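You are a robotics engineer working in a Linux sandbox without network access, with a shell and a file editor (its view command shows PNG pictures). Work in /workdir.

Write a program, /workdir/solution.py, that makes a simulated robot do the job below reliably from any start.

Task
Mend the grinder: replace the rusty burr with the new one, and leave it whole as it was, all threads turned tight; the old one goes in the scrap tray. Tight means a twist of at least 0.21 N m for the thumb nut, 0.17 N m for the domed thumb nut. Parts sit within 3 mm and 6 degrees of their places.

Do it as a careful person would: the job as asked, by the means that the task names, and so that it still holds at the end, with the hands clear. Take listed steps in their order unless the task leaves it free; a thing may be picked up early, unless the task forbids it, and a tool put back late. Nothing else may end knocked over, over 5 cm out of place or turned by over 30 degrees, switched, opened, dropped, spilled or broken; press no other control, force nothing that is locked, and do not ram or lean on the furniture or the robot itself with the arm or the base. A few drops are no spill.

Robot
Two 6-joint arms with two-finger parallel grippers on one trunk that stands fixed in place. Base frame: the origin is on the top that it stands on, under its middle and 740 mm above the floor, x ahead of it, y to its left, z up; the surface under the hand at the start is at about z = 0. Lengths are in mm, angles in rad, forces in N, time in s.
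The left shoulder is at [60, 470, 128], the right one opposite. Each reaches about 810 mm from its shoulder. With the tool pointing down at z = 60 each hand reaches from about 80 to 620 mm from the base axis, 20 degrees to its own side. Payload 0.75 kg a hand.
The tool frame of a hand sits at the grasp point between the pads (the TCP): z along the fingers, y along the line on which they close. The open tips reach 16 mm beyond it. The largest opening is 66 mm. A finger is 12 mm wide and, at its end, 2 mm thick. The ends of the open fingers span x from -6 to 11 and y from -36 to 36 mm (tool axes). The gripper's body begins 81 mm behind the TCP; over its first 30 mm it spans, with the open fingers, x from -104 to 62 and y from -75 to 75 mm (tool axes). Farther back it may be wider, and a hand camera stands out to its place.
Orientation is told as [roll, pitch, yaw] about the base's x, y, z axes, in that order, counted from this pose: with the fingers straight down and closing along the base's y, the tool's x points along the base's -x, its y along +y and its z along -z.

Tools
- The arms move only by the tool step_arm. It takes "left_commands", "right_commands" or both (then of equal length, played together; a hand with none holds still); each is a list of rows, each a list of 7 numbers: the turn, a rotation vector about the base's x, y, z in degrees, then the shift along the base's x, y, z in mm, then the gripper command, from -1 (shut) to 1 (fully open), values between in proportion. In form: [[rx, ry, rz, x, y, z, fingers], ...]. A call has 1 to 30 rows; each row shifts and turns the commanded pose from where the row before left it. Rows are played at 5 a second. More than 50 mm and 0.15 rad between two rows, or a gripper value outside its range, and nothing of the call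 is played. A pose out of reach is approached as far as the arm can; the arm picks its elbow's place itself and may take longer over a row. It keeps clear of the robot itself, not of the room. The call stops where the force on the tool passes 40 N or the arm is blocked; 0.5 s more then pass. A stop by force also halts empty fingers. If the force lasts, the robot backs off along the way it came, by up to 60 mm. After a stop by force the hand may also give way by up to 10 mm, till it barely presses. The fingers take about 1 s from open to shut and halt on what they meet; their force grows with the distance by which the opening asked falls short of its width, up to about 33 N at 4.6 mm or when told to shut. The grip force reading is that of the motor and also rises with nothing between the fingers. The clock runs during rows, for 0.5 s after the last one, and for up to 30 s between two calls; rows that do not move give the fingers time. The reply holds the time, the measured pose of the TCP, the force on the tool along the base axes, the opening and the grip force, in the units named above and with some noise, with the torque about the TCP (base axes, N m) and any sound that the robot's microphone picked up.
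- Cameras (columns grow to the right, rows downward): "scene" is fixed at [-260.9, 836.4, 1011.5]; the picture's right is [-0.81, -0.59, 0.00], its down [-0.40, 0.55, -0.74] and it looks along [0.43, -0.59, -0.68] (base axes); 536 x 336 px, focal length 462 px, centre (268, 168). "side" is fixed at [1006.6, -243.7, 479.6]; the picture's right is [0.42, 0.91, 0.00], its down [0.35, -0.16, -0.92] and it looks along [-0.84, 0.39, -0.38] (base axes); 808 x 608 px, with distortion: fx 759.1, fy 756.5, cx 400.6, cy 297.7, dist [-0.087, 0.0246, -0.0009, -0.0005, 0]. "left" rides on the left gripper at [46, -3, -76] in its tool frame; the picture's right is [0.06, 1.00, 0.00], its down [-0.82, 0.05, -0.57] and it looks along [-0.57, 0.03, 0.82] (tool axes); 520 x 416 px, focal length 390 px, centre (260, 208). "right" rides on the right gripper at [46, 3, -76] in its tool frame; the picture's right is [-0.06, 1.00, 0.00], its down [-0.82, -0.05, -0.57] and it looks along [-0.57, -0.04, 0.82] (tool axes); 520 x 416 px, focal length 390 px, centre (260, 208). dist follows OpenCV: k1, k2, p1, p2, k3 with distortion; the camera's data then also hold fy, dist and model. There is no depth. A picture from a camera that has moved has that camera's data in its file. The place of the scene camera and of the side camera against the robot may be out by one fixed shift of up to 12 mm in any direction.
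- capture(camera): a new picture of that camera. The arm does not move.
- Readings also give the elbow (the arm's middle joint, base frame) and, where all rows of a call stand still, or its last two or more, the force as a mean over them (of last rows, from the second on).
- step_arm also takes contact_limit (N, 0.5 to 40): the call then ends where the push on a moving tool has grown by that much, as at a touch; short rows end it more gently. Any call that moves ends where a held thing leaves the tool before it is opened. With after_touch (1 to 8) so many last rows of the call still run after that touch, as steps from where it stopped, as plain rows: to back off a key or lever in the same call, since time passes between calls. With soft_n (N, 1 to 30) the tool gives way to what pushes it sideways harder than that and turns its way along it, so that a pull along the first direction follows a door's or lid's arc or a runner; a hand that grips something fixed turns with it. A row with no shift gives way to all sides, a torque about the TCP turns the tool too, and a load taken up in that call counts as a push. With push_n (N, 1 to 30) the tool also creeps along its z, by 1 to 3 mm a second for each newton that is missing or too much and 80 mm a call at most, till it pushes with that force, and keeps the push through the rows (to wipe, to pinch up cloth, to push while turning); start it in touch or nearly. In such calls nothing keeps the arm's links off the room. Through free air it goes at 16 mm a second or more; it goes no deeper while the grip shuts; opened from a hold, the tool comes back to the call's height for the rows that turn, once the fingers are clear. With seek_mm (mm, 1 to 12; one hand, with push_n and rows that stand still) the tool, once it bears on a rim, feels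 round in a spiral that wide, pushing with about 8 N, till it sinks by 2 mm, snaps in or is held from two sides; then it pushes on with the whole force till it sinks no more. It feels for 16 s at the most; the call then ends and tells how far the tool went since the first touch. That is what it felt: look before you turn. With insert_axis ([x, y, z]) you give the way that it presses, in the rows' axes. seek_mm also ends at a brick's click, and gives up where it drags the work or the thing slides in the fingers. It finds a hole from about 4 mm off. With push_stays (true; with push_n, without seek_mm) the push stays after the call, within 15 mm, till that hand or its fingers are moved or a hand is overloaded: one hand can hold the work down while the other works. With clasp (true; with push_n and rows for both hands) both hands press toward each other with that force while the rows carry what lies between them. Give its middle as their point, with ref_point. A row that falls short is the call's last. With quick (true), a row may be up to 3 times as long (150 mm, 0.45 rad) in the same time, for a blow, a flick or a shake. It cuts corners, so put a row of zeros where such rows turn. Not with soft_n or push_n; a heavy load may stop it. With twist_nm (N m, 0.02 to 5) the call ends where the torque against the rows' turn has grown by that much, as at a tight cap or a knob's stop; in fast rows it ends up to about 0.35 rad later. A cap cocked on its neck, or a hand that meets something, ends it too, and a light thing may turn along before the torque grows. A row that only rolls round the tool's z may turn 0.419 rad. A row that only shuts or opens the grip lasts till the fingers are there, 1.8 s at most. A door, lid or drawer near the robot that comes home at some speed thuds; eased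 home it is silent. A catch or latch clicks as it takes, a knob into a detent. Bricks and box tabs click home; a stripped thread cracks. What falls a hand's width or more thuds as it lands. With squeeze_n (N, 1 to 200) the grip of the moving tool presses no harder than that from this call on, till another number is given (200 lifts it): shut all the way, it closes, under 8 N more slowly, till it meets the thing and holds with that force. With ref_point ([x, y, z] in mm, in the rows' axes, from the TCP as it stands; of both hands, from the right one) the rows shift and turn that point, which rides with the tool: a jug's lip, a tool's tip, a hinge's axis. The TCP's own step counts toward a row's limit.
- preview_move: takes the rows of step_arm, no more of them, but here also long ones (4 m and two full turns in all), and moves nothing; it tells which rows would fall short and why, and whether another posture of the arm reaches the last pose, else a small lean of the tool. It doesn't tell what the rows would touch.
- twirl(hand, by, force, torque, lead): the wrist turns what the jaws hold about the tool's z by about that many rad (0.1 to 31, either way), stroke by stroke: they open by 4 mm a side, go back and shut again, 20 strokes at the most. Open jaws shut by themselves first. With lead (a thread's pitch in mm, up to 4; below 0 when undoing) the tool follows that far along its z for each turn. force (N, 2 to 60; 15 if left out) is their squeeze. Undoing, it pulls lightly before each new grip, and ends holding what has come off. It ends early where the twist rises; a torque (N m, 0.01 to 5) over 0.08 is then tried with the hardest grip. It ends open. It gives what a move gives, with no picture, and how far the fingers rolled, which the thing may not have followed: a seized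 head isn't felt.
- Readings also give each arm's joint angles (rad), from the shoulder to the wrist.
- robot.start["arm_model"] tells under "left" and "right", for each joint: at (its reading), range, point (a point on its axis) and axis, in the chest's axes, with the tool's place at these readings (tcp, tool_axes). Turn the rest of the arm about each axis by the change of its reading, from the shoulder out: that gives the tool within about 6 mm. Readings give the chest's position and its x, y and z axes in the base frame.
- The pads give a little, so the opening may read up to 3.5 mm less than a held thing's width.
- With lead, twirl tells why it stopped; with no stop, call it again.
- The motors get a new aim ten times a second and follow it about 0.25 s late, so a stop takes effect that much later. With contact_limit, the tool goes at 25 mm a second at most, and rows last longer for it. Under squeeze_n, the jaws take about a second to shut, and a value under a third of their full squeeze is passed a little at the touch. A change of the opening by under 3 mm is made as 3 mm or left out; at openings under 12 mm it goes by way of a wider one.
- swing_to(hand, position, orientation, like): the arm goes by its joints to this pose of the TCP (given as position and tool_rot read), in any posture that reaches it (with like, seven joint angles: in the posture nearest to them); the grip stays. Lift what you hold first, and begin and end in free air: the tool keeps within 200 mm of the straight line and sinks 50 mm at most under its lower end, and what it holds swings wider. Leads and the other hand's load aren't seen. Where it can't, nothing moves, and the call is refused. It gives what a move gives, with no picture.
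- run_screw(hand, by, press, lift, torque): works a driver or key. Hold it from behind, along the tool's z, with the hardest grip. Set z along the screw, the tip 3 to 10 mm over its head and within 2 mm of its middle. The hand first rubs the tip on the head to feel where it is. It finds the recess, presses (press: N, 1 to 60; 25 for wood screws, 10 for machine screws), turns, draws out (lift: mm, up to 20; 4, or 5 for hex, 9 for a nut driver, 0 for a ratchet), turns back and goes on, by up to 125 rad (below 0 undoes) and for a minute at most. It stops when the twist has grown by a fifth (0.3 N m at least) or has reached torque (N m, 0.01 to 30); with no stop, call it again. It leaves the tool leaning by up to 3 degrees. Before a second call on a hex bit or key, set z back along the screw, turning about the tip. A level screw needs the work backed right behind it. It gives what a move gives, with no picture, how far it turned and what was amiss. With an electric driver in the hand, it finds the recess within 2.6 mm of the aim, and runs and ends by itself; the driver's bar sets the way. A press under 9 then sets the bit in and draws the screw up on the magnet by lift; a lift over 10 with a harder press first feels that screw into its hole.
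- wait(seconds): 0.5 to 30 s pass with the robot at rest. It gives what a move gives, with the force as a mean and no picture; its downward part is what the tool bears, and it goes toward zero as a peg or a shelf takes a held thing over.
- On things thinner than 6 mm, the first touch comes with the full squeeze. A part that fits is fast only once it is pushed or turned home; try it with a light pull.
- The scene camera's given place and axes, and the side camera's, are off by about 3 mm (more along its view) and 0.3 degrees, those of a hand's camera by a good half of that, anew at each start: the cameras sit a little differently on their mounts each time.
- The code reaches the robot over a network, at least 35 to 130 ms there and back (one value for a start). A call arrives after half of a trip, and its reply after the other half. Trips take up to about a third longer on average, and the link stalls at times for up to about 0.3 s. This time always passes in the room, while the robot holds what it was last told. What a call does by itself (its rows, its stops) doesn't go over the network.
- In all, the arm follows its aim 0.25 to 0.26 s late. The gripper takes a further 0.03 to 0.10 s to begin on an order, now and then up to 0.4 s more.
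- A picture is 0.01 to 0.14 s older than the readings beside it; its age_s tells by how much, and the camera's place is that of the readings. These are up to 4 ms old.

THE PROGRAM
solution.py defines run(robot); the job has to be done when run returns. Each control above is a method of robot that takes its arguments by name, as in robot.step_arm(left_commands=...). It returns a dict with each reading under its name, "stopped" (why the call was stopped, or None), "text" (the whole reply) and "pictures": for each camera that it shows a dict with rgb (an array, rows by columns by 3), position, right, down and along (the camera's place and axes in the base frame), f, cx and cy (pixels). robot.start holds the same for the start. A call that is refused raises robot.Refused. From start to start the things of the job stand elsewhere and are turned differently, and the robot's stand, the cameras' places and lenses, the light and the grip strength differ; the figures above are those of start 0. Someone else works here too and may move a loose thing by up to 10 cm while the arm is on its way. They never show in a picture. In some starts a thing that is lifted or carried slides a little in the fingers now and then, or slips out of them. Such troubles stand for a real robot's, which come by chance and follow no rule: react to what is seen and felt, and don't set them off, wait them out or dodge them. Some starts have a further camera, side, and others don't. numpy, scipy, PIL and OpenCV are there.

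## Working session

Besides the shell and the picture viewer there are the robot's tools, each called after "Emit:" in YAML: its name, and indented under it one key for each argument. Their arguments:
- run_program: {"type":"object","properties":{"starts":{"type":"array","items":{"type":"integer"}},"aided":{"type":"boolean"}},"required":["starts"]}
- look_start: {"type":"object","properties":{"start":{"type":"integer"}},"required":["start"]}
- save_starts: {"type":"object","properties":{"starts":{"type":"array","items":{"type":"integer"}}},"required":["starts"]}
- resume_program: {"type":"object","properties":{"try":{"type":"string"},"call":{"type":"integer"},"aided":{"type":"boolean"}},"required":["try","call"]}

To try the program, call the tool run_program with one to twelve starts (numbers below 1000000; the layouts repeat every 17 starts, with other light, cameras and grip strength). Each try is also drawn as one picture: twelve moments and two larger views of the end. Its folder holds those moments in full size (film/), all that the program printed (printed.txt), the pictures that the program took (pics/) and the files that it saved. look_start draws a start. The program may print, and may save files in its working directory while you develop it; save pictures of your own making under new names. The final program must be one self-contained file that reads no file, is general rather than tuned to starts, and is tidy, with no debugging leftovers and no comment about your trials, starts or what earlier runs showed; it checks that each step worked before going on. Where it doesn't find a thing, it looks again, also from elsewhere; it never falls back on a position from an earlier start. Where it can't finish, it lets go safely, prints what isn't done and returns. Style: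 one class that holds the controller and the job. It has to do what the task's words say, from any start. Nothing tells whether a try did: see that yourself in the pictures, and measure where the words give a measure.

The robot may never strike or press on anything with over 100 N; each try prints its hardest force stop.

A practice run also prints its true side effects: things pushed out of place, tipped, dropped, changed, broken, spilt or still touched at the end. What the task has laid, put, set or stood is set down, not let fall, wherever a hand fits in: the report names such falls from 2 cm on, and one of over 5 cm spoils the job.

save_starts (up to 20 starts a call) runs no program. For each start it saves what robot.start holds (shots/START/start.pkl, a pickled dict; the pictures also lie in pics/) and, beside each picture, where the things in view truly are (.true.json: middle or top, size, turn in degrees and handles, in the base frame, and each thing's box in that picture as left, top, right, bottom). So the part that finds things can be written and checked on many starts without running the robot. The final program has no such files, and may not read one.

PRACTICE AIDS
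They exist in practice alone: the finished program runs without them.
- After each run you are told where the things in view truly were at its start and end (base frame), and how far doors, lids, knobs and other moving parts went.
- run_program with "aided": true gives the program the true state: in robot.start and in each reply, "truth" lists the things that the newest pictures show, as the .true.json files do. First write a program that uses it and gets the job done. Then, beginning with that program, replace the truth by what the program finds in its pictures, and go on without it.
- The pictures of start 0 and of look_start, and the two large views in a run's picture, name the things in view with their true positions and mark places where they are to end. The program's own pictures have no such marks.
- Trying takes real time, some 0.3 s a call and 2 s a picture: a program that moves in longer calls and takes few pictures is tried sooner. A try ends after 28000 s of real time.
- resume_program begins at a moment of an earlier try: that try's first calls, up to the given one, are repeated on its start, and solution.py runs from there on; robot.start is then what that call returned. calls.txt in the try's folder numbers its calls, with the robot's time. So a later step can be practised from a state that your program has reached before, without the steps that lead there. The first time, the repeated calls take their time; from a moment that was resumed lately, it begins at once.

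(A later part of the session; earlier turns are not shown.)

```bash
cd /workdir && ls && wc -l p*.py core.py && for n in 0 1 13; do echo == $n; grep -c HIT /tmp/fake/$n/log.txt; grep HIT /tmp/fake/$n/log.txt | head -30; done
```

```text
__pycache__
build.sh
core.py
dev
e.sh
l.sh
m.sh
mont.py
old
p1_geom.py
p2_shapes.py
p3_models.py
p4_pics.py
p5_arm.py
p6_see.py
p7_find.py
p8_plan.py
p9_job.py
pics
runs
shots
solution.py
start0
v
   107 p1_geom.py
   145 p2_shapes.py
    82 p3_models.py
    87 p4_pics.py
   250 p5_arm.py
   235 p6_see.py
   158 p7_find.py
   139 p8_plan.py
   463 p9_job.py
  1666 core.py
  3332 total
== 0
22
 829.2   HIT -1.5 [303.9 -11.7 102.9]
 829.2   HIT -1.5 [303.9 -11.7 102.9]
 831.9  HIT -1.5 [303.9 -11.7 102.9]
 832.8  HIT -1.5 [303.9 -11.7 102.9]
1445.0  HIT -0.2 [303.0 -10.0 175.9]
1445.0  HIT -0.2 [303.0 -10.0 175.9]
1445.0  HIT -0.2 [303.0 -10.0 175.9]
1445.0  HIT -0.3 [303.0 -10.0 175.9]
1445.0  HIT -0.2 [303.0 -10.0 175.9]
1445.0  HIT -0.1 [303.0 -10.0 175.9]
1445.0  HIT -0.2 [303.0 -10.0 175.9]
1445.0  HIT -0.2 [303.0 -10.0 175.9]
1445.0  HIT -0.2 [303.0 -10.0 175.9]
1445.0  HIT -0.2 [303.0 -10.0 175.9]
1445.0  HIT -0.2 [303.0 -10.0 175.9]
1451.7  HIT -0.2 [303.0 -10.0 175.9]
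1451.7  HIT -0.0 [303.0 -10.0 175.9]
1451.7  HIT -0.2 [303.0 -10.0 175.9]
1451.7  HIT -0.2 [303.0 -10.0 175.9]
1451.7  HIT -0.0 [303.0 -10.0 175.9]
1451.7  HIT -0.3 [303.0 -10.0 175.9]
1451.7  HIT -0.2 [303.0 -10.0 175.9]
== 1
66
 869.9   HIT -1.5 [397.5 35.4 103.4]
 869.9   HIT -1.5 [397.5 35.4 103.4]
 872.6  HIT -1.5 [397.5 35.4 103.4]
 873.5  HIT -1.5 [397.5 35.4 103.4]
1230.6  HIT load -1.6 [407.8 -26.7 142.4]
1230.6  HIT load -1.7 [407.7 -26.9 142.3]
1230.6  HIT load -1.5 [407.9 -26.6 142.3]
1230.6  HIT load -1.3 [408.2 -26.3 142.5]
1230.6  HIT load -1.3 [408.0 -26.3 142.5]
1230.6  HIT load -1.3 [407.9 -26.4 142.5]
1230.6  HIT load -1.3 [407.8 -26.4 142.5]
1230.6  HIT load -1.3 [407.7 -26.4 142.5]
1230.6  HIT load -1.3 [407.6 -26.4 142.5]
1230.6  HIT load -1.3 [407.5 -26.4 142.5]
1230.6  HIT load -1.3 [407.3 -26.4 142.5]
1230.6  HIT load -1.3 [407.2 -26.4 142.5]
1230.6  HIT load -1.3 [407.1 -26.3 142.5]
1230.6  HIT load -1.3 [407.0 -26.3 142.5]
1230.6  HIT load -1.3 [406.9 -26.2 142.5]
1230.6  HIT load -1.3 [406.8 -26.1 142.5]
1270.1  HIT -1.5 [407.4 -27.9 127.7]
1270.1  HIT -1.7 [407.5 -27.9 127.7]
1270.1  HIT -1.7 [407.6 -27.8 127.7]
1270.1  HIT -1.5 [407.6 -27.7 127.7]
1270.1  HIT -1.1 [407.6 -27.8 127.7]
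1270.1  HIT -1.3 [407.5 -27.8 127.7]
1270.1  HIT -1.3 [407.5 -27.8 127.7]
1270.1  HIT -1.5 [407.4 -27.8 127.7]
1270.1  HIT -1.6 [407.3 -27.9 127.7]
1270.1  HIT -1.1 [407.2 -27.9 127.7]
== 13
8
 834.2   HIT -0.2 [372.3 165.1 102.3]
 834.2   HIT -0.2 [372.3 165.1 102.3]
 836.9  HIT -0.2 [372.3 165.1 102.3]
 837.8  HIT -0.2 [372.3 165.1 102.3]
1362.3   HIT -0.0 [373.0 166.5 166.5]
1362.3   HIT -0.0 [373.0 166.5 166.5]
1365.0  HIT -0.0 [373.0 166.5 166.5]
1365.9  HIT -0.0 [373.0 166.5 166.5]
```

```bash
cd /workdir && cat p5_arm.py
```

```text
# ---------------------------------------------------------------------------- the robot

HANDS = ("left", "right")
JOINTS = [0, 1, 3, 4, 5, 6]
# How far the tool hangs from its aim, as a shift and a turn, for an arm that points along x.
SAG = np.array([(-3.0, 0, -13), (0, 0.02, 0)])
# A swing of the joints' aims that dies away, in dead bands: it leaves no joint held off by its friction.
# A stretched arm needs the slow one.
TREMOR = (1.5, 1.5, -1.1, -1.1, 0.7, 0.7, 0)
SLOW_TREMOR = (0.8, 1.5, 1.5, 0.6, -0.3, -1.1, -1.1, -0.2, 0.7, 0.7, 0)
TREMOR_SENSE = np.array([1, -1, 1, -1, -1, 0])
FULL_OPENING = 66.0
FULL_SQUEEZE = 200
ARM_LENGTH = 606.0
HAND_LENGTH = 200.0
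LONGEST_STRETCH = 595.0
WIDEST_TWIST = 2.75
ATTEMPTS = 6
RUNNING_TWIST = 0.15
SLIPPING_TWIST = 0.25
TWIST_MARGIN = 0.08
# Offsets (x, y, yaw) to try in turn where a part catches on a ledge.
FEELERS = [np.zeros(3)] + [np.append(size * heading(2.4 * i)[:2], np.radians((1, -1, 0, 2, -2, 3, -3)[i % 7]))
                           for i, size in enumerate(np.linspace(0.6, 1.7, 14))]


class Setback(Exception):
    """A step went wrong in a way that is worth another try."""


class GrinderRepair:
    """Controller of both arms, the model of the scene, and the job itself."""

    def __init__(self, robot):
        self.robot = robot
        self.reply = robot.start
        self.arms = {hand: self.describe_arm(hand) for hand in HANDS}
        self.things = {}
        self.covariance = np.zeros((0, 0))
        self.keep_off = []
        self.handled = set()
        self.tightened = set()
        for hand in HANDS:
            picture = robot.start["pictures"][hand]
            axes = Rotation.from_matrix(np.array([picture[k] for k in ("right", "down", "along")]).T).as_matrix()
            mount = inverse(self.reading(hand)) @ frame(axes, picture["position"])
            self.add(hand, make_shape())
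            self.add(hand + " camera", make_shape())
            self.add(hand + " fingers", make_shape(finger_edges(FULL_OPENING)))
            self.enter(hand, None, frame(), spread(3.5, 2.5, 2.5, 2.2))
            self.enter(hand + " camera", hand, mount, spread(2, 2, 0.2, 0.2))
            self.things[hand + " fingers"].on = hand
        for name in ("board", "peg", "tray", "body", *PARTS):
            self.add(name, PARTS[name].shape if name in PARTS else SHAPES[name])
        for name in ("rusty burr", *ABOVE_THE_BURR):
            self.enter(name, "body", PARTS[name].seat, spread(0.2, 0.1, 0, 0.2))
        self.forget("body")

    # ------------------------------------------------------------------------ kinematics

    def describe_arm(self, hand):
        model, chest = self.reply["arm_model"][hand], np.array(self.reply["chest position"])
        points = np.array(model["point"])[JOINTS] + chest
        axes = Rotation.from_matrix(np.array(model["tool_axes"]).T).as_matrix()
        return Record(angles=np.array(model["at"])[JOINTS], points=points, axes=unit(np.array(model["axis"])[JOINTS]),
                      shoulder=points[1], tool=frame(axes, model["tcp"] + chest), aim=None, sag=SAG.copy(), landings=0,
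                      opening=FULL_OPENING, wide=FULL_OPENING, last_look=self.reading(hand), taken=frame(), idle=False)

    def reading(self, hand):
        """The pose of the tool as the motors tell it."""
        axes = Rotation.from_euler("xyz", self.reply[hand + "_tool_rot"]).as_matrix() @ TOOL_DOWN
        return frame(axes, self.reply[hand + "_position"])

    def width(self, hand):
        return self.reply[hand + "_grip_width"]

    def forward(self, hand, angles):
        """Tool pose and Jacobian at these joint angles."""
        arm, pose, axes, points = self.arms[hand], frame(), [], []
        for point, axis, change in zip(arm.points, arm.axes, angles - arm.angles):
            axes.append(pose[:3, :3] @ axis)
            points.append(carry(pose, point))
            pose = pose @ swung(frame(), axis * change, point)
        pose = pose @ arm.tool
        return pose, np.vstack([np.cross(axes, pose[:3, 3] - points).T, np.transpose(axes)])

    def angles_after(self, hand, way):
        """The joint angles at the end of a way that begins near the present pose."""
        angles = np.array(self.reply[hand + "_joint angles"])[JOINTS]
        weights = np.repeat([1, HAND_LENGTH], 3)
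        for pose in [*way, *way[-1:] * 5]:
            now, jacobian = self.forward(hand, angles)
            scaled = jacobian * weights[:, None]
            angles = angles + np.linalg.solve(scaled.T @ scaled + 400 * np.eye(6), scaled.T @ (gap(now, pose) * weights))
        return angles

    def wrist(self, hand, poses):
        """From the shoulder to the wrist."""
        return poses[..., :3, 3] - HAND_LENGTH * poses[..., :3, 2] - self.arms[hand].shoulder

    def azimuth(self, hand, place):
        return bearing(np.asarray(place)[:2] - self.arms[hand].shoulder[:2])

    def nearer_hand(self, place):
        return min(HANDS, key=lambda hand: apart(place, self.arms[hand].shoulder))

    @staticmethod
    def other(hand):
        return HANDS[hand == "left"]

    def posture(self, hand, poses):
        """The arm's stretch, and the bend and twist of its wrist, at these true tool poses."""
        error = gap(frame(), self.things[hand].pose)
        error = error[:3] + np.cross(error[3:], HAND_LENGTH * UP)
        pointing, wrist = poses[..., :3, 2], self.wrist(hand, poses)
        out, up = apart(wrist, (0, 0)) - error[0], wrist[..., 2] - error[2]
        stretch, azimuth = np.hypot(out, up), np.arctan2(wrist[..., 1], wrist[..., 0])
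        forearm = np.arctan2(out, up) + np.arccos(np.minimum(stretch / ARM_LENGTH, 1))
        outward = pointing[..., 0] * np.cos(azimuth) + pointing[..., 1] * np.sin(azimuth)
        bend = np.arccos(np.clip(np.sin(forearm) * outward + np.cos(forearm) * pointing[..., 2], -1, 1))
        return Record(out=out, stretch=stretch, bend=bend, azimuth=azimuth, twist=wrap(yaw_of(poses) - azimuth))

    def strain(self, hand, poses):
        """How awkward these true tool poses are for the arm; infinite where it can't take them."""
        arm = self.posture(hand, poses)
        lean = np.degrees(np.arccos(np.clip(-poses[..., 2, 2], -1, 1)))
        cost = (np.maximum(arm.stretch - 540, 0) / 30) ** 2 + (arm.twist / 1.5) ** 2 + lean / 6 + 60 * np.abs(poses[..., 2, 1])
        able = ((arm.out > 110) & (arm.stretch > 215) & (arm.stretch <= LONGEST_STRETCH) & (arm.bend < 2.1) & (arm.bend > 0.35)
                & (np.abs(arm.twist) <= WIDEST_TWIST) & (lean < 56))
        return np.where(able, cost, np.inf)

    def within_reach(self, hand, pose, about=None):
        """The pose, leant outward about a point (the pads, if none is given) as far as the arm's length asks."""
        about = carry(pose, (0, 0, PAD)) if about is None else about
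        step = np.radians(0.5) * heading(self.azimuth(hand, about) - np.pi / 2)
        for _ in range(80):
            arm = self.posture(hand, pose)
            if arm.stretch <= LONGEST_STRETCH and arm.bend < 2.1:
                break
            pose = swung(pose, step, about)
        return pose

    def arm_axes(self, hand, place):
        """The axes that turn with the arm about its shoulder; its error and its sag are counted in them."""
        return turn(self.azimuth(hand, place) * UP)

    def arm_error(self, hand, place):
        """How far the tool truly is from its reading, as a six-vector."""
        return (gap(frame(), self.things[hand].pose).reshape(2, 3) @ self.arm_axes(hand, place).T).ravel()

    def aim_for(self, hand, pose):
        """The aim at which the tool comes to rest at this true pose."""
        reading = nudged(pose, -self.arm_error(hand, pose[:3, 3]))
        aim = nudged(reading, -(self.arms[hand].sag @ self.arm_axes(hand, pose[:3, 3]).T).ravel())
        wrist = self.wrist(hand, aim)
        return frame(place=min(ARM_LENGTH - 4 - np.linalg.norm(wrist), 0) * unit(wrist)) @ aim

    def tremor(self, hand, way):
        """The aims that shake the joints loose at the end of a way; the shoulder's friction grows with its load."""
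        reach, angles = apart(way[-1][:3, 3], self.arms[hand].shoulder), self.angles_after(hand, way)
        dead_band = np.array([3, 5 + 0.031 * reach, 8, 3, 4.5, 4]) * 1e-3
        rest = self.forward(hand, angles)[0]
        sizes = SLOW_TREMOR if np.linalg.norm(self.wrist(hand, way[-1])) > 565 else TREMOR
        return [nudged(way[-1], gap(rest, self.forward(hand, angles + size * dead_band * TREMOR_SENSE)[0])) for size in sizes]

    # ------------------------------------------------------------------------ moving

    def fix_aim(self, hand):
        """Aim the arm at where it is; at the start and after a stop its aim is unknown."""
        arm, aim = self.arms[hand], self.aim_for(hand, self.where(hand))
        turned = Rotation.from_matrix(aim[:3, :3] @ TOOL_DOWN).as_euler("xyz")
        try:
            self.reply = self.robot.swing_to(hand=hand, position=aim[:3, 3].tolist(), orientation=turned.tolist(),
                                             like=list(self.reply[hand + "_joint angles"]))
            arm.aim = aim
        except self.robot.Refused:
            arm.aim = self.reading(hand)

    def play(self, hand, poses=(), opening=None, rest=0, **options):
        """Lead the arm's aim through the poses, one a row; returns whether a rise in twist ended that."""
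        arm = self.arms[hand]
        arm.opening, arm.idle = arm.opening if opening is None else opening, False
        grip = float(np.clip(2 * arm.opening / FULL_OPENING - 1, -1, 1))
        poses = [arm.aim, *poses]
        poses += poses[-1:] * rest
        for first in range(0, len(poses) - 1, 30):
            batch = poses[first:first + 31]
            steps = [gap(a, b) for a, b in zip(batch, batch[1:])]
            rows = [[*np.degrees(s[3:]).tolist(), *s[:3].tolist(), grip] for s in steps]
            self.reply = self.robot.step_arm(**{hand + "_commands": rows}, **options)
            stop = self.reply["stopped"] or next((key for key in self.reply if "out of reach" in key), None)
            if stop:
                self.fix_aim(hand)
                if "twist_nm" in options and "torque" in stop:
                    return True
                raise Setback(stop)
            arm.aim = batch[-1]
        return False

    def path(self, hand, start, goal, pace, turning=0.14):
        """Poses along a straight line, turning the way that the wrist's range allows."""
        ends = self.posture(hand, np.array([start, goal]))
        swing = np.diff(ends.twist + ends.azimuth)[0]
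        lean = turn_of(turn(-swing * UP) @ goal[:3, :3] @ start[:3, :3].T)
        shift = goal[:3, 3] - start[:3, 3]
        count = int(max(np.linalg.norm(shift) / pace, (abs(swing) + np.linalg.norm(lean)) / turning)) + 1
        return [frame(turn(s * swing * UP) @ turn(s * lean) @ start[:3, :3], start[:3, 3] + s * shift)
                for s in np.arange(1, count + 1) / count]

    def glide(self, hand, *goals, pace=8, opening=None):
        """Pass through these true tool poses and come to rest at the last; returns how far the tool stays above it."""
        way = [self.arms[hand].aim]
        for goal in goals:
            way += self.path(hand, way[-1], self.aim_for(hand, goal), pace)
        self.play(hand, way[1:] + self.tremor(hand, way), opening)
        return gap(goals[-1], self.where(hand))[2]

    def move(self, hand, *goals, pace=8, opening=None):
        """Glide through free air, and learn from where the tool ends how the arm sags there."""
        arm, far = self.arms[hand], max(np.linalg.norm(gap(self.where(hand), goal)[:3]) for goal in goals) > 50
        self.glide(hand, *goals, pace=pace, opening=opening)
        miss = gap(goals[-1], self.where(hand)).reshape(2, 3)
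        if not far and miss[0, 2] > 8 and self.reply[hand + "_force"][2] > 9:
            raise Setback("the hand has met something")
        arm.landings = 1 if far else min(arm.landings + 1, 3)
        arm.sag += miss @ self.arm_axes(hand, goals[-1][:3, 3]) / arm.landings

    def is_at(self, hand, goal, level, height):
        miss = gap(self.where(hand), goal)
        return np.hypot(*miss[:2]) < level and abs(miss[2]) < height and np.hypot(*miss[3:5]) < 0.01 + 0.01 * level

    def settle(self, hand, goal):
        """Bring the tool exactly to a true pose close by; with each try a little less exactly will do."""
        for slack in np.linspace(1, 2, 8):
            if self.is_at(hand, goal, slack, 1.5 * slack):
                return
            self.move(hand, goal)
        raise Setback("the hand doesn't come to rest where it should")

    def ease(self, hand, opening=None):
        """Stay where the tool is and stop pressing; then open the fingers, if asked to."""
        self.play(hand, self.path(hand, self.arms[hand].aim, self.aim_for(hand, self.where(hand)), 20))
        if opening:
            self.play(hand, opening=opening, rest=1)

    def roll(self, hand, by, opening=None, step=0.4, **options):
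        """Open or shut the fingers, then roll about the tool's axis; a positive angle undoes a nut."""
        aim, count = self.arms[hand].aim, int(abs(by) / step) + 1
        return self.play(hand, [aim @ upright(0, 0, 0, -by * i / count) for i in range(count + 1)], opening, **options)
```

```bash
cd /workdir && cat p9_job.py
```

```text
    # ------------------------------------------------------------------------ picking up and setting down

    def gripping(self, hand, name):
        return self.arms[hand].opening == 0 and abs(self.width(hand) - PARTS[name].shape.width) < 3.5

    def watch(self, hand, name):
        """Look, and make sure that a thing is still there: in the fingers, or where it was."""
        view = self.look(hand, name)
        if self.things[name].on == hand:
            if not self.gripping(hand, name):
                raise Setback(f"the {name} has left the fingers")
        elif missing(view, name):
            lost = "body" if self.things[name].on == "body" and missing(view, "body") else name
            self.forget(lost)
            raise Setback(f"the {lost} isn't where it was")
        return view

    def approach(self, hand, name, tool, rise):
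        """Bring the open fingers down round a part; tool() gives the pose, from where the part is seen by then."""
        planned, top = self.middle(name), max(rise + 12, 45)
        self.arms[hand].wide = PARTS[name].shape.opening
        self.travel(hand, self.within_reach(hand, raised(tool(), top)), self.arms[hand].wide)
        for up in [up for up in (60, 30, 14, 0) if up < top - 8]:
            self.watch(hand, name)
            if apart(self.middle(name), planned) > 12:
                raise Setback(f"the {name} has been moved")
            self.move(hand, self.within_reach(hand, raised(tool(), up)))
        self.watch(hand, name)
        self.settle(hand, tool())

    def grip(self, hand, name, squeeze=FULL_SQUEEZE):
        self.play(hand, opening=0, rest=1, squeeze_n=squeeze)
        self.handled.add(name)
        if not self.gripping(hand, name):
            self.forget(name)
            raise Setback(f"the fingers have missed the {name}")

    def hold(self, hand, name, pose):
        """From now on a part moves with the hand, at this pose in the tool's frame."""
        self.enter(name, hand, pose, slip(pose, 1) + spread(0.5, 1, 1, 0.5))
        self.arms[hand].taken = pose

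    def take(self, hand, name, grip):
        self.approach(hand, name, lambda: self.where(name) @ grip, self.rise(name))
        self.grip(hand, name)
        self.hold(hand, name, inverse(self.where(hand)) @ self.where(name))
        self.lift(hand, name)

    def lift(self, hand, name):
        """Raise a held part straight up, along its pin if it is on one, till it is free."""
        start, on_pin, hitches = self.where(hand), self.on_pin(name), 0
        top = start[2, 3] + self.rise(name)
        for count in range(1, 30):
            here = self.where(hand)[:3, 3]
            if here[2] > top - 3:
                self.watch(hand, name)
                return
            sideways = self.seat(name)[:3, 3] - self.where(name)[:3, 3] if on_pin else start[:3, 3] - here
            up = min(12 if on_pin else 25, top + 2 - here[2])
            self.glide(hand, frame(start[:3, :3], here + (*sideways[:2], up)), pace=5)
            hitch = self.where(hand)[2, 3] - here[2] < 0.3 * up
            hitches += hitch
            if hitches > 4:
                break
            if on_pin and (hitch or count % 3 == 0):
                self.watch(hand, name)
        self.sink(hand, lambda above: raised(start, above), 0)
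        self.let_go(hand, name, "body" if on_pin else None)
        raise Setback(f"the {name} sticks")

    def sink(self, hand, tool, until):
        """Go down to tool(until) in short steps; returns False if something bears the load sooner."""
        above = self.where(hand)[2, 3] - tool(0)[2, 3]
        heights = np.linspace(above, until, int(abs(above - until) / 12) + 2)[1:]
        return all(self.glide(hand, tool(height), pace=5) < 3.5 for height in heights)

    def let_go(self, hand, name, on):
        """Open the fingers round a part that something else bears now, and go up clear of it."""
        self.hand_over(name, on, spread(1.5, 1.5, 3, 2))
        self.bed_down(name)
        self.ease(hand, PARTS[name].shape.opening)
        start = self.where(hand)
        for up in (16, max(self.rise(name) + 12, 45)):
            self.move(hand, self.within_reach(hand, raised(start, up)), pace=4 + up / 8)
            self.watch(hand, name)

    def set_down(self, hand, name, target):
        """Carry a held part to a target, which target() describes, and stand it there."""
        for _ in range(ATTEMPTS):
            there = target()
            found = self.placement(hand, name, inverse(self.things[name].pose), there, self.obstacles(name))
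            if not found:
                raise Setback(f"there is no place for the {name}")

            def tool(above):
                return raised(found.pose, above) @ inverse(self.things[name].pose)

            self.travel(hand, self.within_reach(hand, tool(60 if there.on else 30)))
            if not there.on:
                break
            before = self.where(there.on)[:3, 3]
            if missing(self.look(hand, there.on), there.on):
                self.forget(there.on)
                self.locate(there.on)
            elif apart(self.where(there.on)[:3, 3], before) < 5:
                break
        self.watch(hand, name)
        self.move(hand, tool(5))
        self.sink(hand, tool, -16)
        self.let_go(hand, name, there.on)

    def bring(self, name, target):
        """Pick a part up so that it can go to the target, righting it or passing it on first if need be."""
        for _ in range(ATTEMPTS):
            self.locate(name)
            plan = self.plan(name, target())
            if plan:
                self.take(plan[0], name, plan[1])
                return plan[0]
            for tilt in np.radians([0, 15, 30, 95, 110]):
                halfway = partial(self.aside, name, tilt, target().places[0, :3, 3])
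                plan = self.plan(name, halfway()) if tilt < max(tilt_of(self.where(name)) - 0.7, 0.1) else None
                if plan:
                    break
            else:
                break
            self.take(plan[0], name, plan[1])
            try:
                self.set_down(plan[0], name, halfway)
            except Setback:
                if not tilt:
                    raise
                self.recover()
            if tilt:
                self.forget(name)
        raise Setback(f"no grip brings the {name} to its place")

    def line_up(self, hand, name, tool):
        """Bring a held part just over its pin; tool(above) gives the pose for a height above its seat."""
        top, planned = self.pin_height(name), self.seat(name)[:3, 3]
        if not self.is_at(hand, tool(top + 10), 5, 12):
            self.travel(hand, self.within_reach(hand, tool(top + 22)))
        for above in (top + 12, top + 4.5, top + 4.5):
            if missing(self.watch(hand, name), "body") or apart(self.seat(name)[:3, 3], planned) > 12:
                self.forget("body")
                raise Setback("the grinder has been moved")
            self.check_grip(hand, name)
            self.move(hand, self.within_reach(hand, tool(above)))

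    def check_grip(self, hand, name):
        """A part that has slid or swung far in the fingers has to be taken anew."""
        change = self.things[name].pose @ inverse(self.arms[hand].taken)
        if np.linalg.norm(carry(change, PAD * UP) - PAD * UP) > (4.5 if PARTS[name].tight else 7) or tilt_of(change) > 0.2:
            raise Setback(f"the {name} has shifted in the fingers")

    def insert(self, hand, name):
        """Lower a held part over its pin until it rests, feeling round where it catches on a ledge."""
        part, above = PARTS[name], self.pin_height(name)
        found = self.placement(hand, name, inverse(self.things[name].pose), self.its_seat(name), self.obstacles(name))
        if not found:
            raise Setback(f"the {name} sits badly in the fingers")
        yaw, ledges = yaw_of(inverse(self.seat(name)) @ found.pose), [above, *part.ledges, 0]
        feelers, offset = iter(FEELERS), np.zeros(3)

        def tool(height):
            return self.seat(name) @ upright(*offset[:2], height, yaw + offset[2]) @ inverse(self.things[name].pose)

        self.line_up(hand, name, tool)
        above += 4.5
        for _ in range(40):
            ledge = max(ledge for ledge in ledges if ledge < max(above, 2) - 1.5)
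            passed = self.sink(hand, tool, ledge - 6.5 if above < ledge + 7 else max(above - 23, ledge + 4.5))
            self.watch(hand, name)
            self.check_grip(hand, name)
            above = self.above_seat(name)
            if above < (-2.5 if passed else part.seated):
                return
            if not passed:
                offset, above = next(feelers, None), above + 4
                if offset is None:
                    break
                self.glide(hand, tool(above))
        raise Setback(f"the {name} won't go down")

    # ------------------------------------------------------------------------ threads

    def on_axis(self, hand, name, twist):
        """The tool pose for turning a nut, at this twist of the wrist."""
        seat = self.seat(name)[:3, 3]
        pads = seat + (PARTS[name].shape.pad + np.clip(self.above_seat(name), 1, 7)) * UP
        return self.within_reach(hand, upright(*pads, self.azimuth(hand, seat) + twist) @ frame(TOOL_DOWN, PAD * UP))

    def stroke_range(self, hand, name):
        """The least and the greatest twist of the widest stroke that has room round a nut; a leaning hand turns less."""
        shape, cloud, runs = PARTS[name].shape, self.obstacles(name), [[]]
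        for twist in np.linspace(-WIDEST_TWIST, WIDEST_TWIST, 64):
            if self.has_room(self.on_axis(hand, name, twist), cloud, shape.width, shape.opening, 2.5):
                runs[-1].append(twist)
            else:
                runs.append([])
        run = max(runs, key=lambda run: len(run) - 2 * abs(np.mean(run or [0])))
        if len(run) < 6:
            raise Setback(f"there is no room to turn the {name}")
        half = 1.2 if tilt_of(self.on_axis(hand, name, 0)) < np.radians(178) else WIDEST_TWIST
        middle = np.clip(0, min(run[0] + half, np.mean(run)), max(run[-1] - half, np.mean(run)))
        return max(run[0], middle - half), min(run[-1], middle + half)

    def twist(self, hand, name):
        return wrap(yaw_of(self.where(hand)) - self.azimuth(hand, self.seat(name)[:3, 3]))

    def ready_stroke(self, hand, name, twist, look):
        """Open the fingers, roll back to this twist, and return to the nut's axis if the hand has strayed."""
        self.roll(hand, twist - self.twist(hand, name), PARTS[name].shape.opening)
        if look:
            self.watch(hand, name)
        if not self.is_at(hand, self.on_axis(hand, name, twist), 1.3, 2.5):
            self.settle(hand, self.on_axis(hand, name, twist))

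    def stroke(self, hand, name, by, **options):
        """Turn the gripped nut, which climbs or sinks with that; returns whether a rise in twist ended it."""
        before = self.twist(hand, name)
        stopped = self.roll(hand, by, **options)
        lead = (self.twist(hand, name) - before) / (2 * np.pi) * THREAD_PITCH
        above = self.above_seat(name)
        self.things[name].pose = raised(self.things[name].pose, np.clip(above + lead, 0, THREAD_LENGTH) - above)
        self.doubt(name, spread(z=0.05 + abs(lead) / 3))
        return stopped

    def comes_free(self, hand):
        """Pull lightly on the gripped nut; returns whether it has come up."""
        start = self.where(hand)
        if all(self.glide(hand, self.within_reach(hand, raised(start, up))) > -lag for up, lag in ((5.5, 3), (14, 7))):
            return True
        self.glide(hand, start)
        return False

    def unscrew(self, name):
        """Turn a nut off its thread and lift it; returns the hand that holds it."""
        hand = self.nearer_hand(self.seat(name)[:3, 3])
        low, high = self.stroke_range(hand, name)
        self.approach(hand, name, partial(self.on_axis, hand, name, low), 25)
        each_turn = int(2 * np.pi / (high - low)) + 1
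        for count in range(MOST_TURNS * each_turn):
            if count:
                self.ready_stroke(hand, name, low, look=count % each_turn == 0 or each_turn < 3)
            self.grip(hand, name)
            self.stroke(hand, name, high - low)
            pose = inverse(self.where(hand)) @ self.where(name)
            if (self.above_seat(name) > 0.6 * THREAD_LENGTH or count >= 4 * each_turn or each_turn < 3) and self.comes_free(hand):
                self.hold(hand, name, pose)
                self.watch(hand, name)
                return hand
        raise Setback(f"the {name} doesn't come off")

    def catch_thread(self, hand, name):
        """Set a held nut on its stud and turn it, pressing lightly, till a pull no longer lifts it."""
        low, high = self.stroke_range(hand, name)
        twists = np.linspace(high, low, int((high - low) / 0.38) + 2)
        press = 0.032 * apart(self.seat(name)[:3, 3], self.arms[hand].shoulder)
        for offset in FEELERS[:6]:
            def tool(height, twist=high):
                seat, grip = self.seat(name)[:3, 3] + (*offset[:2], height), inverse(self.things[name].pose)
                return self.within_reach(hand, upright(*seat, self.azimuth(hand, seat) + twist - yaw_of(grip)) @ grip, seat)

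            self.line_up(hand, name, tool)
            self.sink(hand, tool, self.pin_height(name) - 7)
            rest = self.above_seat(name)
            self.glide(hand, *[tool(rest - press, twist) for twist in twists], tool(rest - 2, low))
            if not self.comes_free(hand):
                self.enter(name, "body", raised(PARTS[name].seat, THREAD_LENGTH), spread(0.4, 0.7, 1, 0.2))
                return
        raise Setback(f"the {name} doesn't catch its thread")

    def screw_on(self, hand, name):
        """Run a nut that is on its stud down the thread, and tighten it."""
        low, high = self.stroke_range(hand, name)
        if not self.is_at(hand, self.on_axis(hand, name, self.twist(hand, name)), 5, 8):
            self.approach(hand, name, partial(self.on_axis, hand, name, high), 25)
        each_turn = int(2 * np.pi / (high - low)) + 1
        for count in range(MOST_TURNS * each_turn):
            self.ready_stroke(hand, name, high, look=count % each_turn == 0 or each_turn < 3)
            self.grip(hand, name, SLIPPING_TWIST / PARTS[name].shape.grip_lever)
            stopped = self.stroke(hand, name, low - high, step=0.3 if self.above_seat(name) > 2.5 else 0.15, twist_nm=RUNNING_TWIST)
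            if (stopped or self.above_seat(name) < 0.1) and self.tighten(hand, name, high):
                return
        raise Setback(f"the {name} doesn't come tight")

    def tighten(self, hand, name, high):
        """Draw a nut up with the hardest grip till the twist is enough; returns False if it still runs freely."""
        for attempt in range(4):
            self.ready_stroke(hand, name, high - 0.15 * attempt, look=True)
            self.grip(hand, name)
            readings = [0, 0]
            for count in range(24):
                self.stroke(hand, name, -0.03)
                readings.append(self.reply[hand + "_wrist_torque"][2])
                twist = np.mean(readings[-3:])
                if twist > RUNNING_TWIST and self.above_seat(name) > 3.5:
                    self.back_off(hand)
                    self.unscrew(name)
                    raise Setback(f"the {name} has jammed on its thread")
                if twist > PARTS[name].tight + TWIST_MARGIN * (1 - attempt / 6):
                    self.tightened.add(name)
                    self.ease(hand)
                    return True
                if count > 10 and twist < 0.8 * RUNNING_TWIST:
                    return False
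        raise Setback(f"the fingers slip on the {name} before it is tight")

    # ------------------------------------------------------------------------ the job

    def survey(self):
        self.locate("body", (330, 0))
        if not self.things["board"].known:
            for side in (0, 0.7):
                self.view_of(self.middle("hopper"), 240, side, self.other(self.nearer_hand(self.middle("body"))))
            self.find_board()
        left, right = carry(self.where("board"), [(-230, -60, 0), (230, 0, 0)])
        self.locate("new burr", left)
        self.keep_off = [carry(self.where("new burr"), SHAPES["peg"].cloud)]
        if not self.things["peg"].known:
            self.search("peg", left, within=90, sides=[0])
        self.locate("tray", right)

    def take_off(self, name):
        """Take a part off the grinder and stand it on the board."""
        self.locate("body")
        self.locate(name)
        aside = partial(self.aside, name)
        if PARTS[name].tight and self.on_pin(name):
            self.set_down(self.unscrew(name), name, aside)
        elif self.middle(name)[2] > LID_TOP:
            self.set_down(self.bring(name, aside), name, aside)

    def in_tray(self, name):
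        return (np.abs(carry(inverse(self.where("tray")), self.middle(name))) < (45, 35, 25)).all()

    def scrap(self, name):
        for thing in ("body", "tray", name):
            self.locate(thing)
        if not self.in_tray(name):
            self.set_down(self.bring(name, self.the_tray), name, self.the_tray)
        if not self.in_tray(name):
            raise Setback(f"the {name} isn't in the tray")

    def misfit(self, name):
        """Whether a part is seen to be off its seat; the crank droops till its nut is tight."""
        miss, period = gap(self.seat(name), self.where(name)), PARTS[name].shape.period
        askew = abs(wrap(yaw_of(self.where(name)) - yaw_of(self.seat(name)), period)) if period else 0
        droop = np.radians(7) if name == "crank" and "domed nut" not in self.tightened else 0
        return np.hypot(*miss[:2]) > 2.5 or miss[2] > 3.2 or max(tilt_of(self.where(name)) - droop, askew) > np.radians(6)

    def seat_it(self, name):
        """From now on a part is taken to be on its seat."""
        yaw = yaw_of(inverse(self.seat(name)) @ self.where(name))
        self.enter(name, "body", PARTS[name].seat @ upright(0, 0, 0, yaw), spread(0.4, 0.2, 0.3, 0.5))

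    def put_on(self, name):
        """Put a part back on its seat."""
        self.locate("body")
        self.locate(name)
        if not self.on_pin(name) or self.misfit(name):
            hand = self.bring(name, partial(self.its_seat, name))
            self.insert(hand, name)
            self.let_go(hand, name, "body")
        if self.misfit(name):
            raise Setback(f"the {name} isn't on its seat")
        if name != "crank":
            self.seat_it(name)

    def fasten(self, name):
        """Put a nut back on its stud and turn it tight."""
        self.locate("body")
        self.locate(name)
        hand = self.nearer_hand(self.seat(name)[:3, 3])
        if not self.on_pin(name):
            hand = self.bring(name, partial(self.its_seat, name))
            self.catch_thread(hand, name)
        if name not in self.tightened:
            self.screw_on(hand, name)
        self.seat_it(name)
        self.back_off(hand)

    def check(self):
        """Look the mended grinder and the tray over once more."""
        self.doubt("crank", spread(0.5, 0.5, 4, 2))
        for side in (0.8, -0.8):
            self.view_of(self.middle("hopper"), 220, side)
        for name in ABOVE_THE_BURR:
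            if self.misfit(name):
                print(f"The {name} seems to sit askew.")
        view = self.view_of(self.middle("tray"), 220)
        for name in ("tray", "rusty burr"):
            if missing(view, name):
                self.forget(name)
        self.scrap("rusty burr")

    def back_off(self, hand):
        """Open the fingers and raise them above everything."""
        start = self.where(hand)
        self.ease(hand, self.arms[hand].wide)
        if start[2, 3] < 205:
            self.glide(hand, self.within_reach(hand, raised(start, 15)), pace=5)
            self.move(hand, self.within_reach(hand, raised(start, max(205 - start[2, 3], 30))), pace=20)

    def recover(self):
        """Get the hands empty and clear after a setback; what they still hold is stood on the board."""
        for hand in HANDS:
            name = self.held(hand)
            for action in (self.put_away, self.lower_away, self.back_off) if name or not self.arms[hand].idle else ():
                try:
                    action(hand)
                except (Setback, self.robot.Refused):
                    continue

    def put_away(self, hand):
        name = self.held(hand)
        if name and self.gripping(hand, name):
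            self.lift(hand, name)
            self.set_down(hand, name, partial(self.aside, name))

    def lower_away(self, hand):
        """Give up what a hand is said to hold; if it is still in the fingers, it is first lowered till it rests."""
        name, start = self.held(hand), self.where(hand)
        if name:
            gripping = self.gripping(hand, name)
            self.forget(name)
            if gripping:
                self.sink(hand, lambda above: raised(start, above - start[2, 3]), 0)

    def attempt(self, text, step, *args):
        """Do one step of the job, trying again after a setback; returns whether it worked."""
        for _ in range(ATTEMPTS):
            try:
                step(*args)
                return True
            except (Setback, self.robot.Refused) as setback:
                print(f"Setback ({text}): {setback}")
                self.recover()
        return False

    def steps(self):
        return ([("find the things", self.survey)]
                + [(f"take off the {name}", self.take_off, name) for name in reversed(ABOVE_THE_BURR)]
                + [("put the rusty burr in the tray", self.scrap, "rusty burr")]
                + [(f"put on the {name}", self.fasten if PARTS[name].tight else self.put_on, name)
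                   for name in ("new burr", *ABOVE_THE_BURR)]
                + [("check the work", self.check)])

    def run(self):
        for hand in HANDS:
            self.find_fingers(hand)
            self.fix_aim(hand)
        steps = self.steps()
        while steps and self.attempt(*steps[0]):
            steps.pop(0)
        for hand in HANDS:
            self.attempt(f"withdraw the {hand} hand", self.go_home, hand)
        print("Not done: " + "; ".join(step[0] for step in steps) if steps else "The grinder is mended.")


def run(robot):
    GrinderRepair(robot).run()
```

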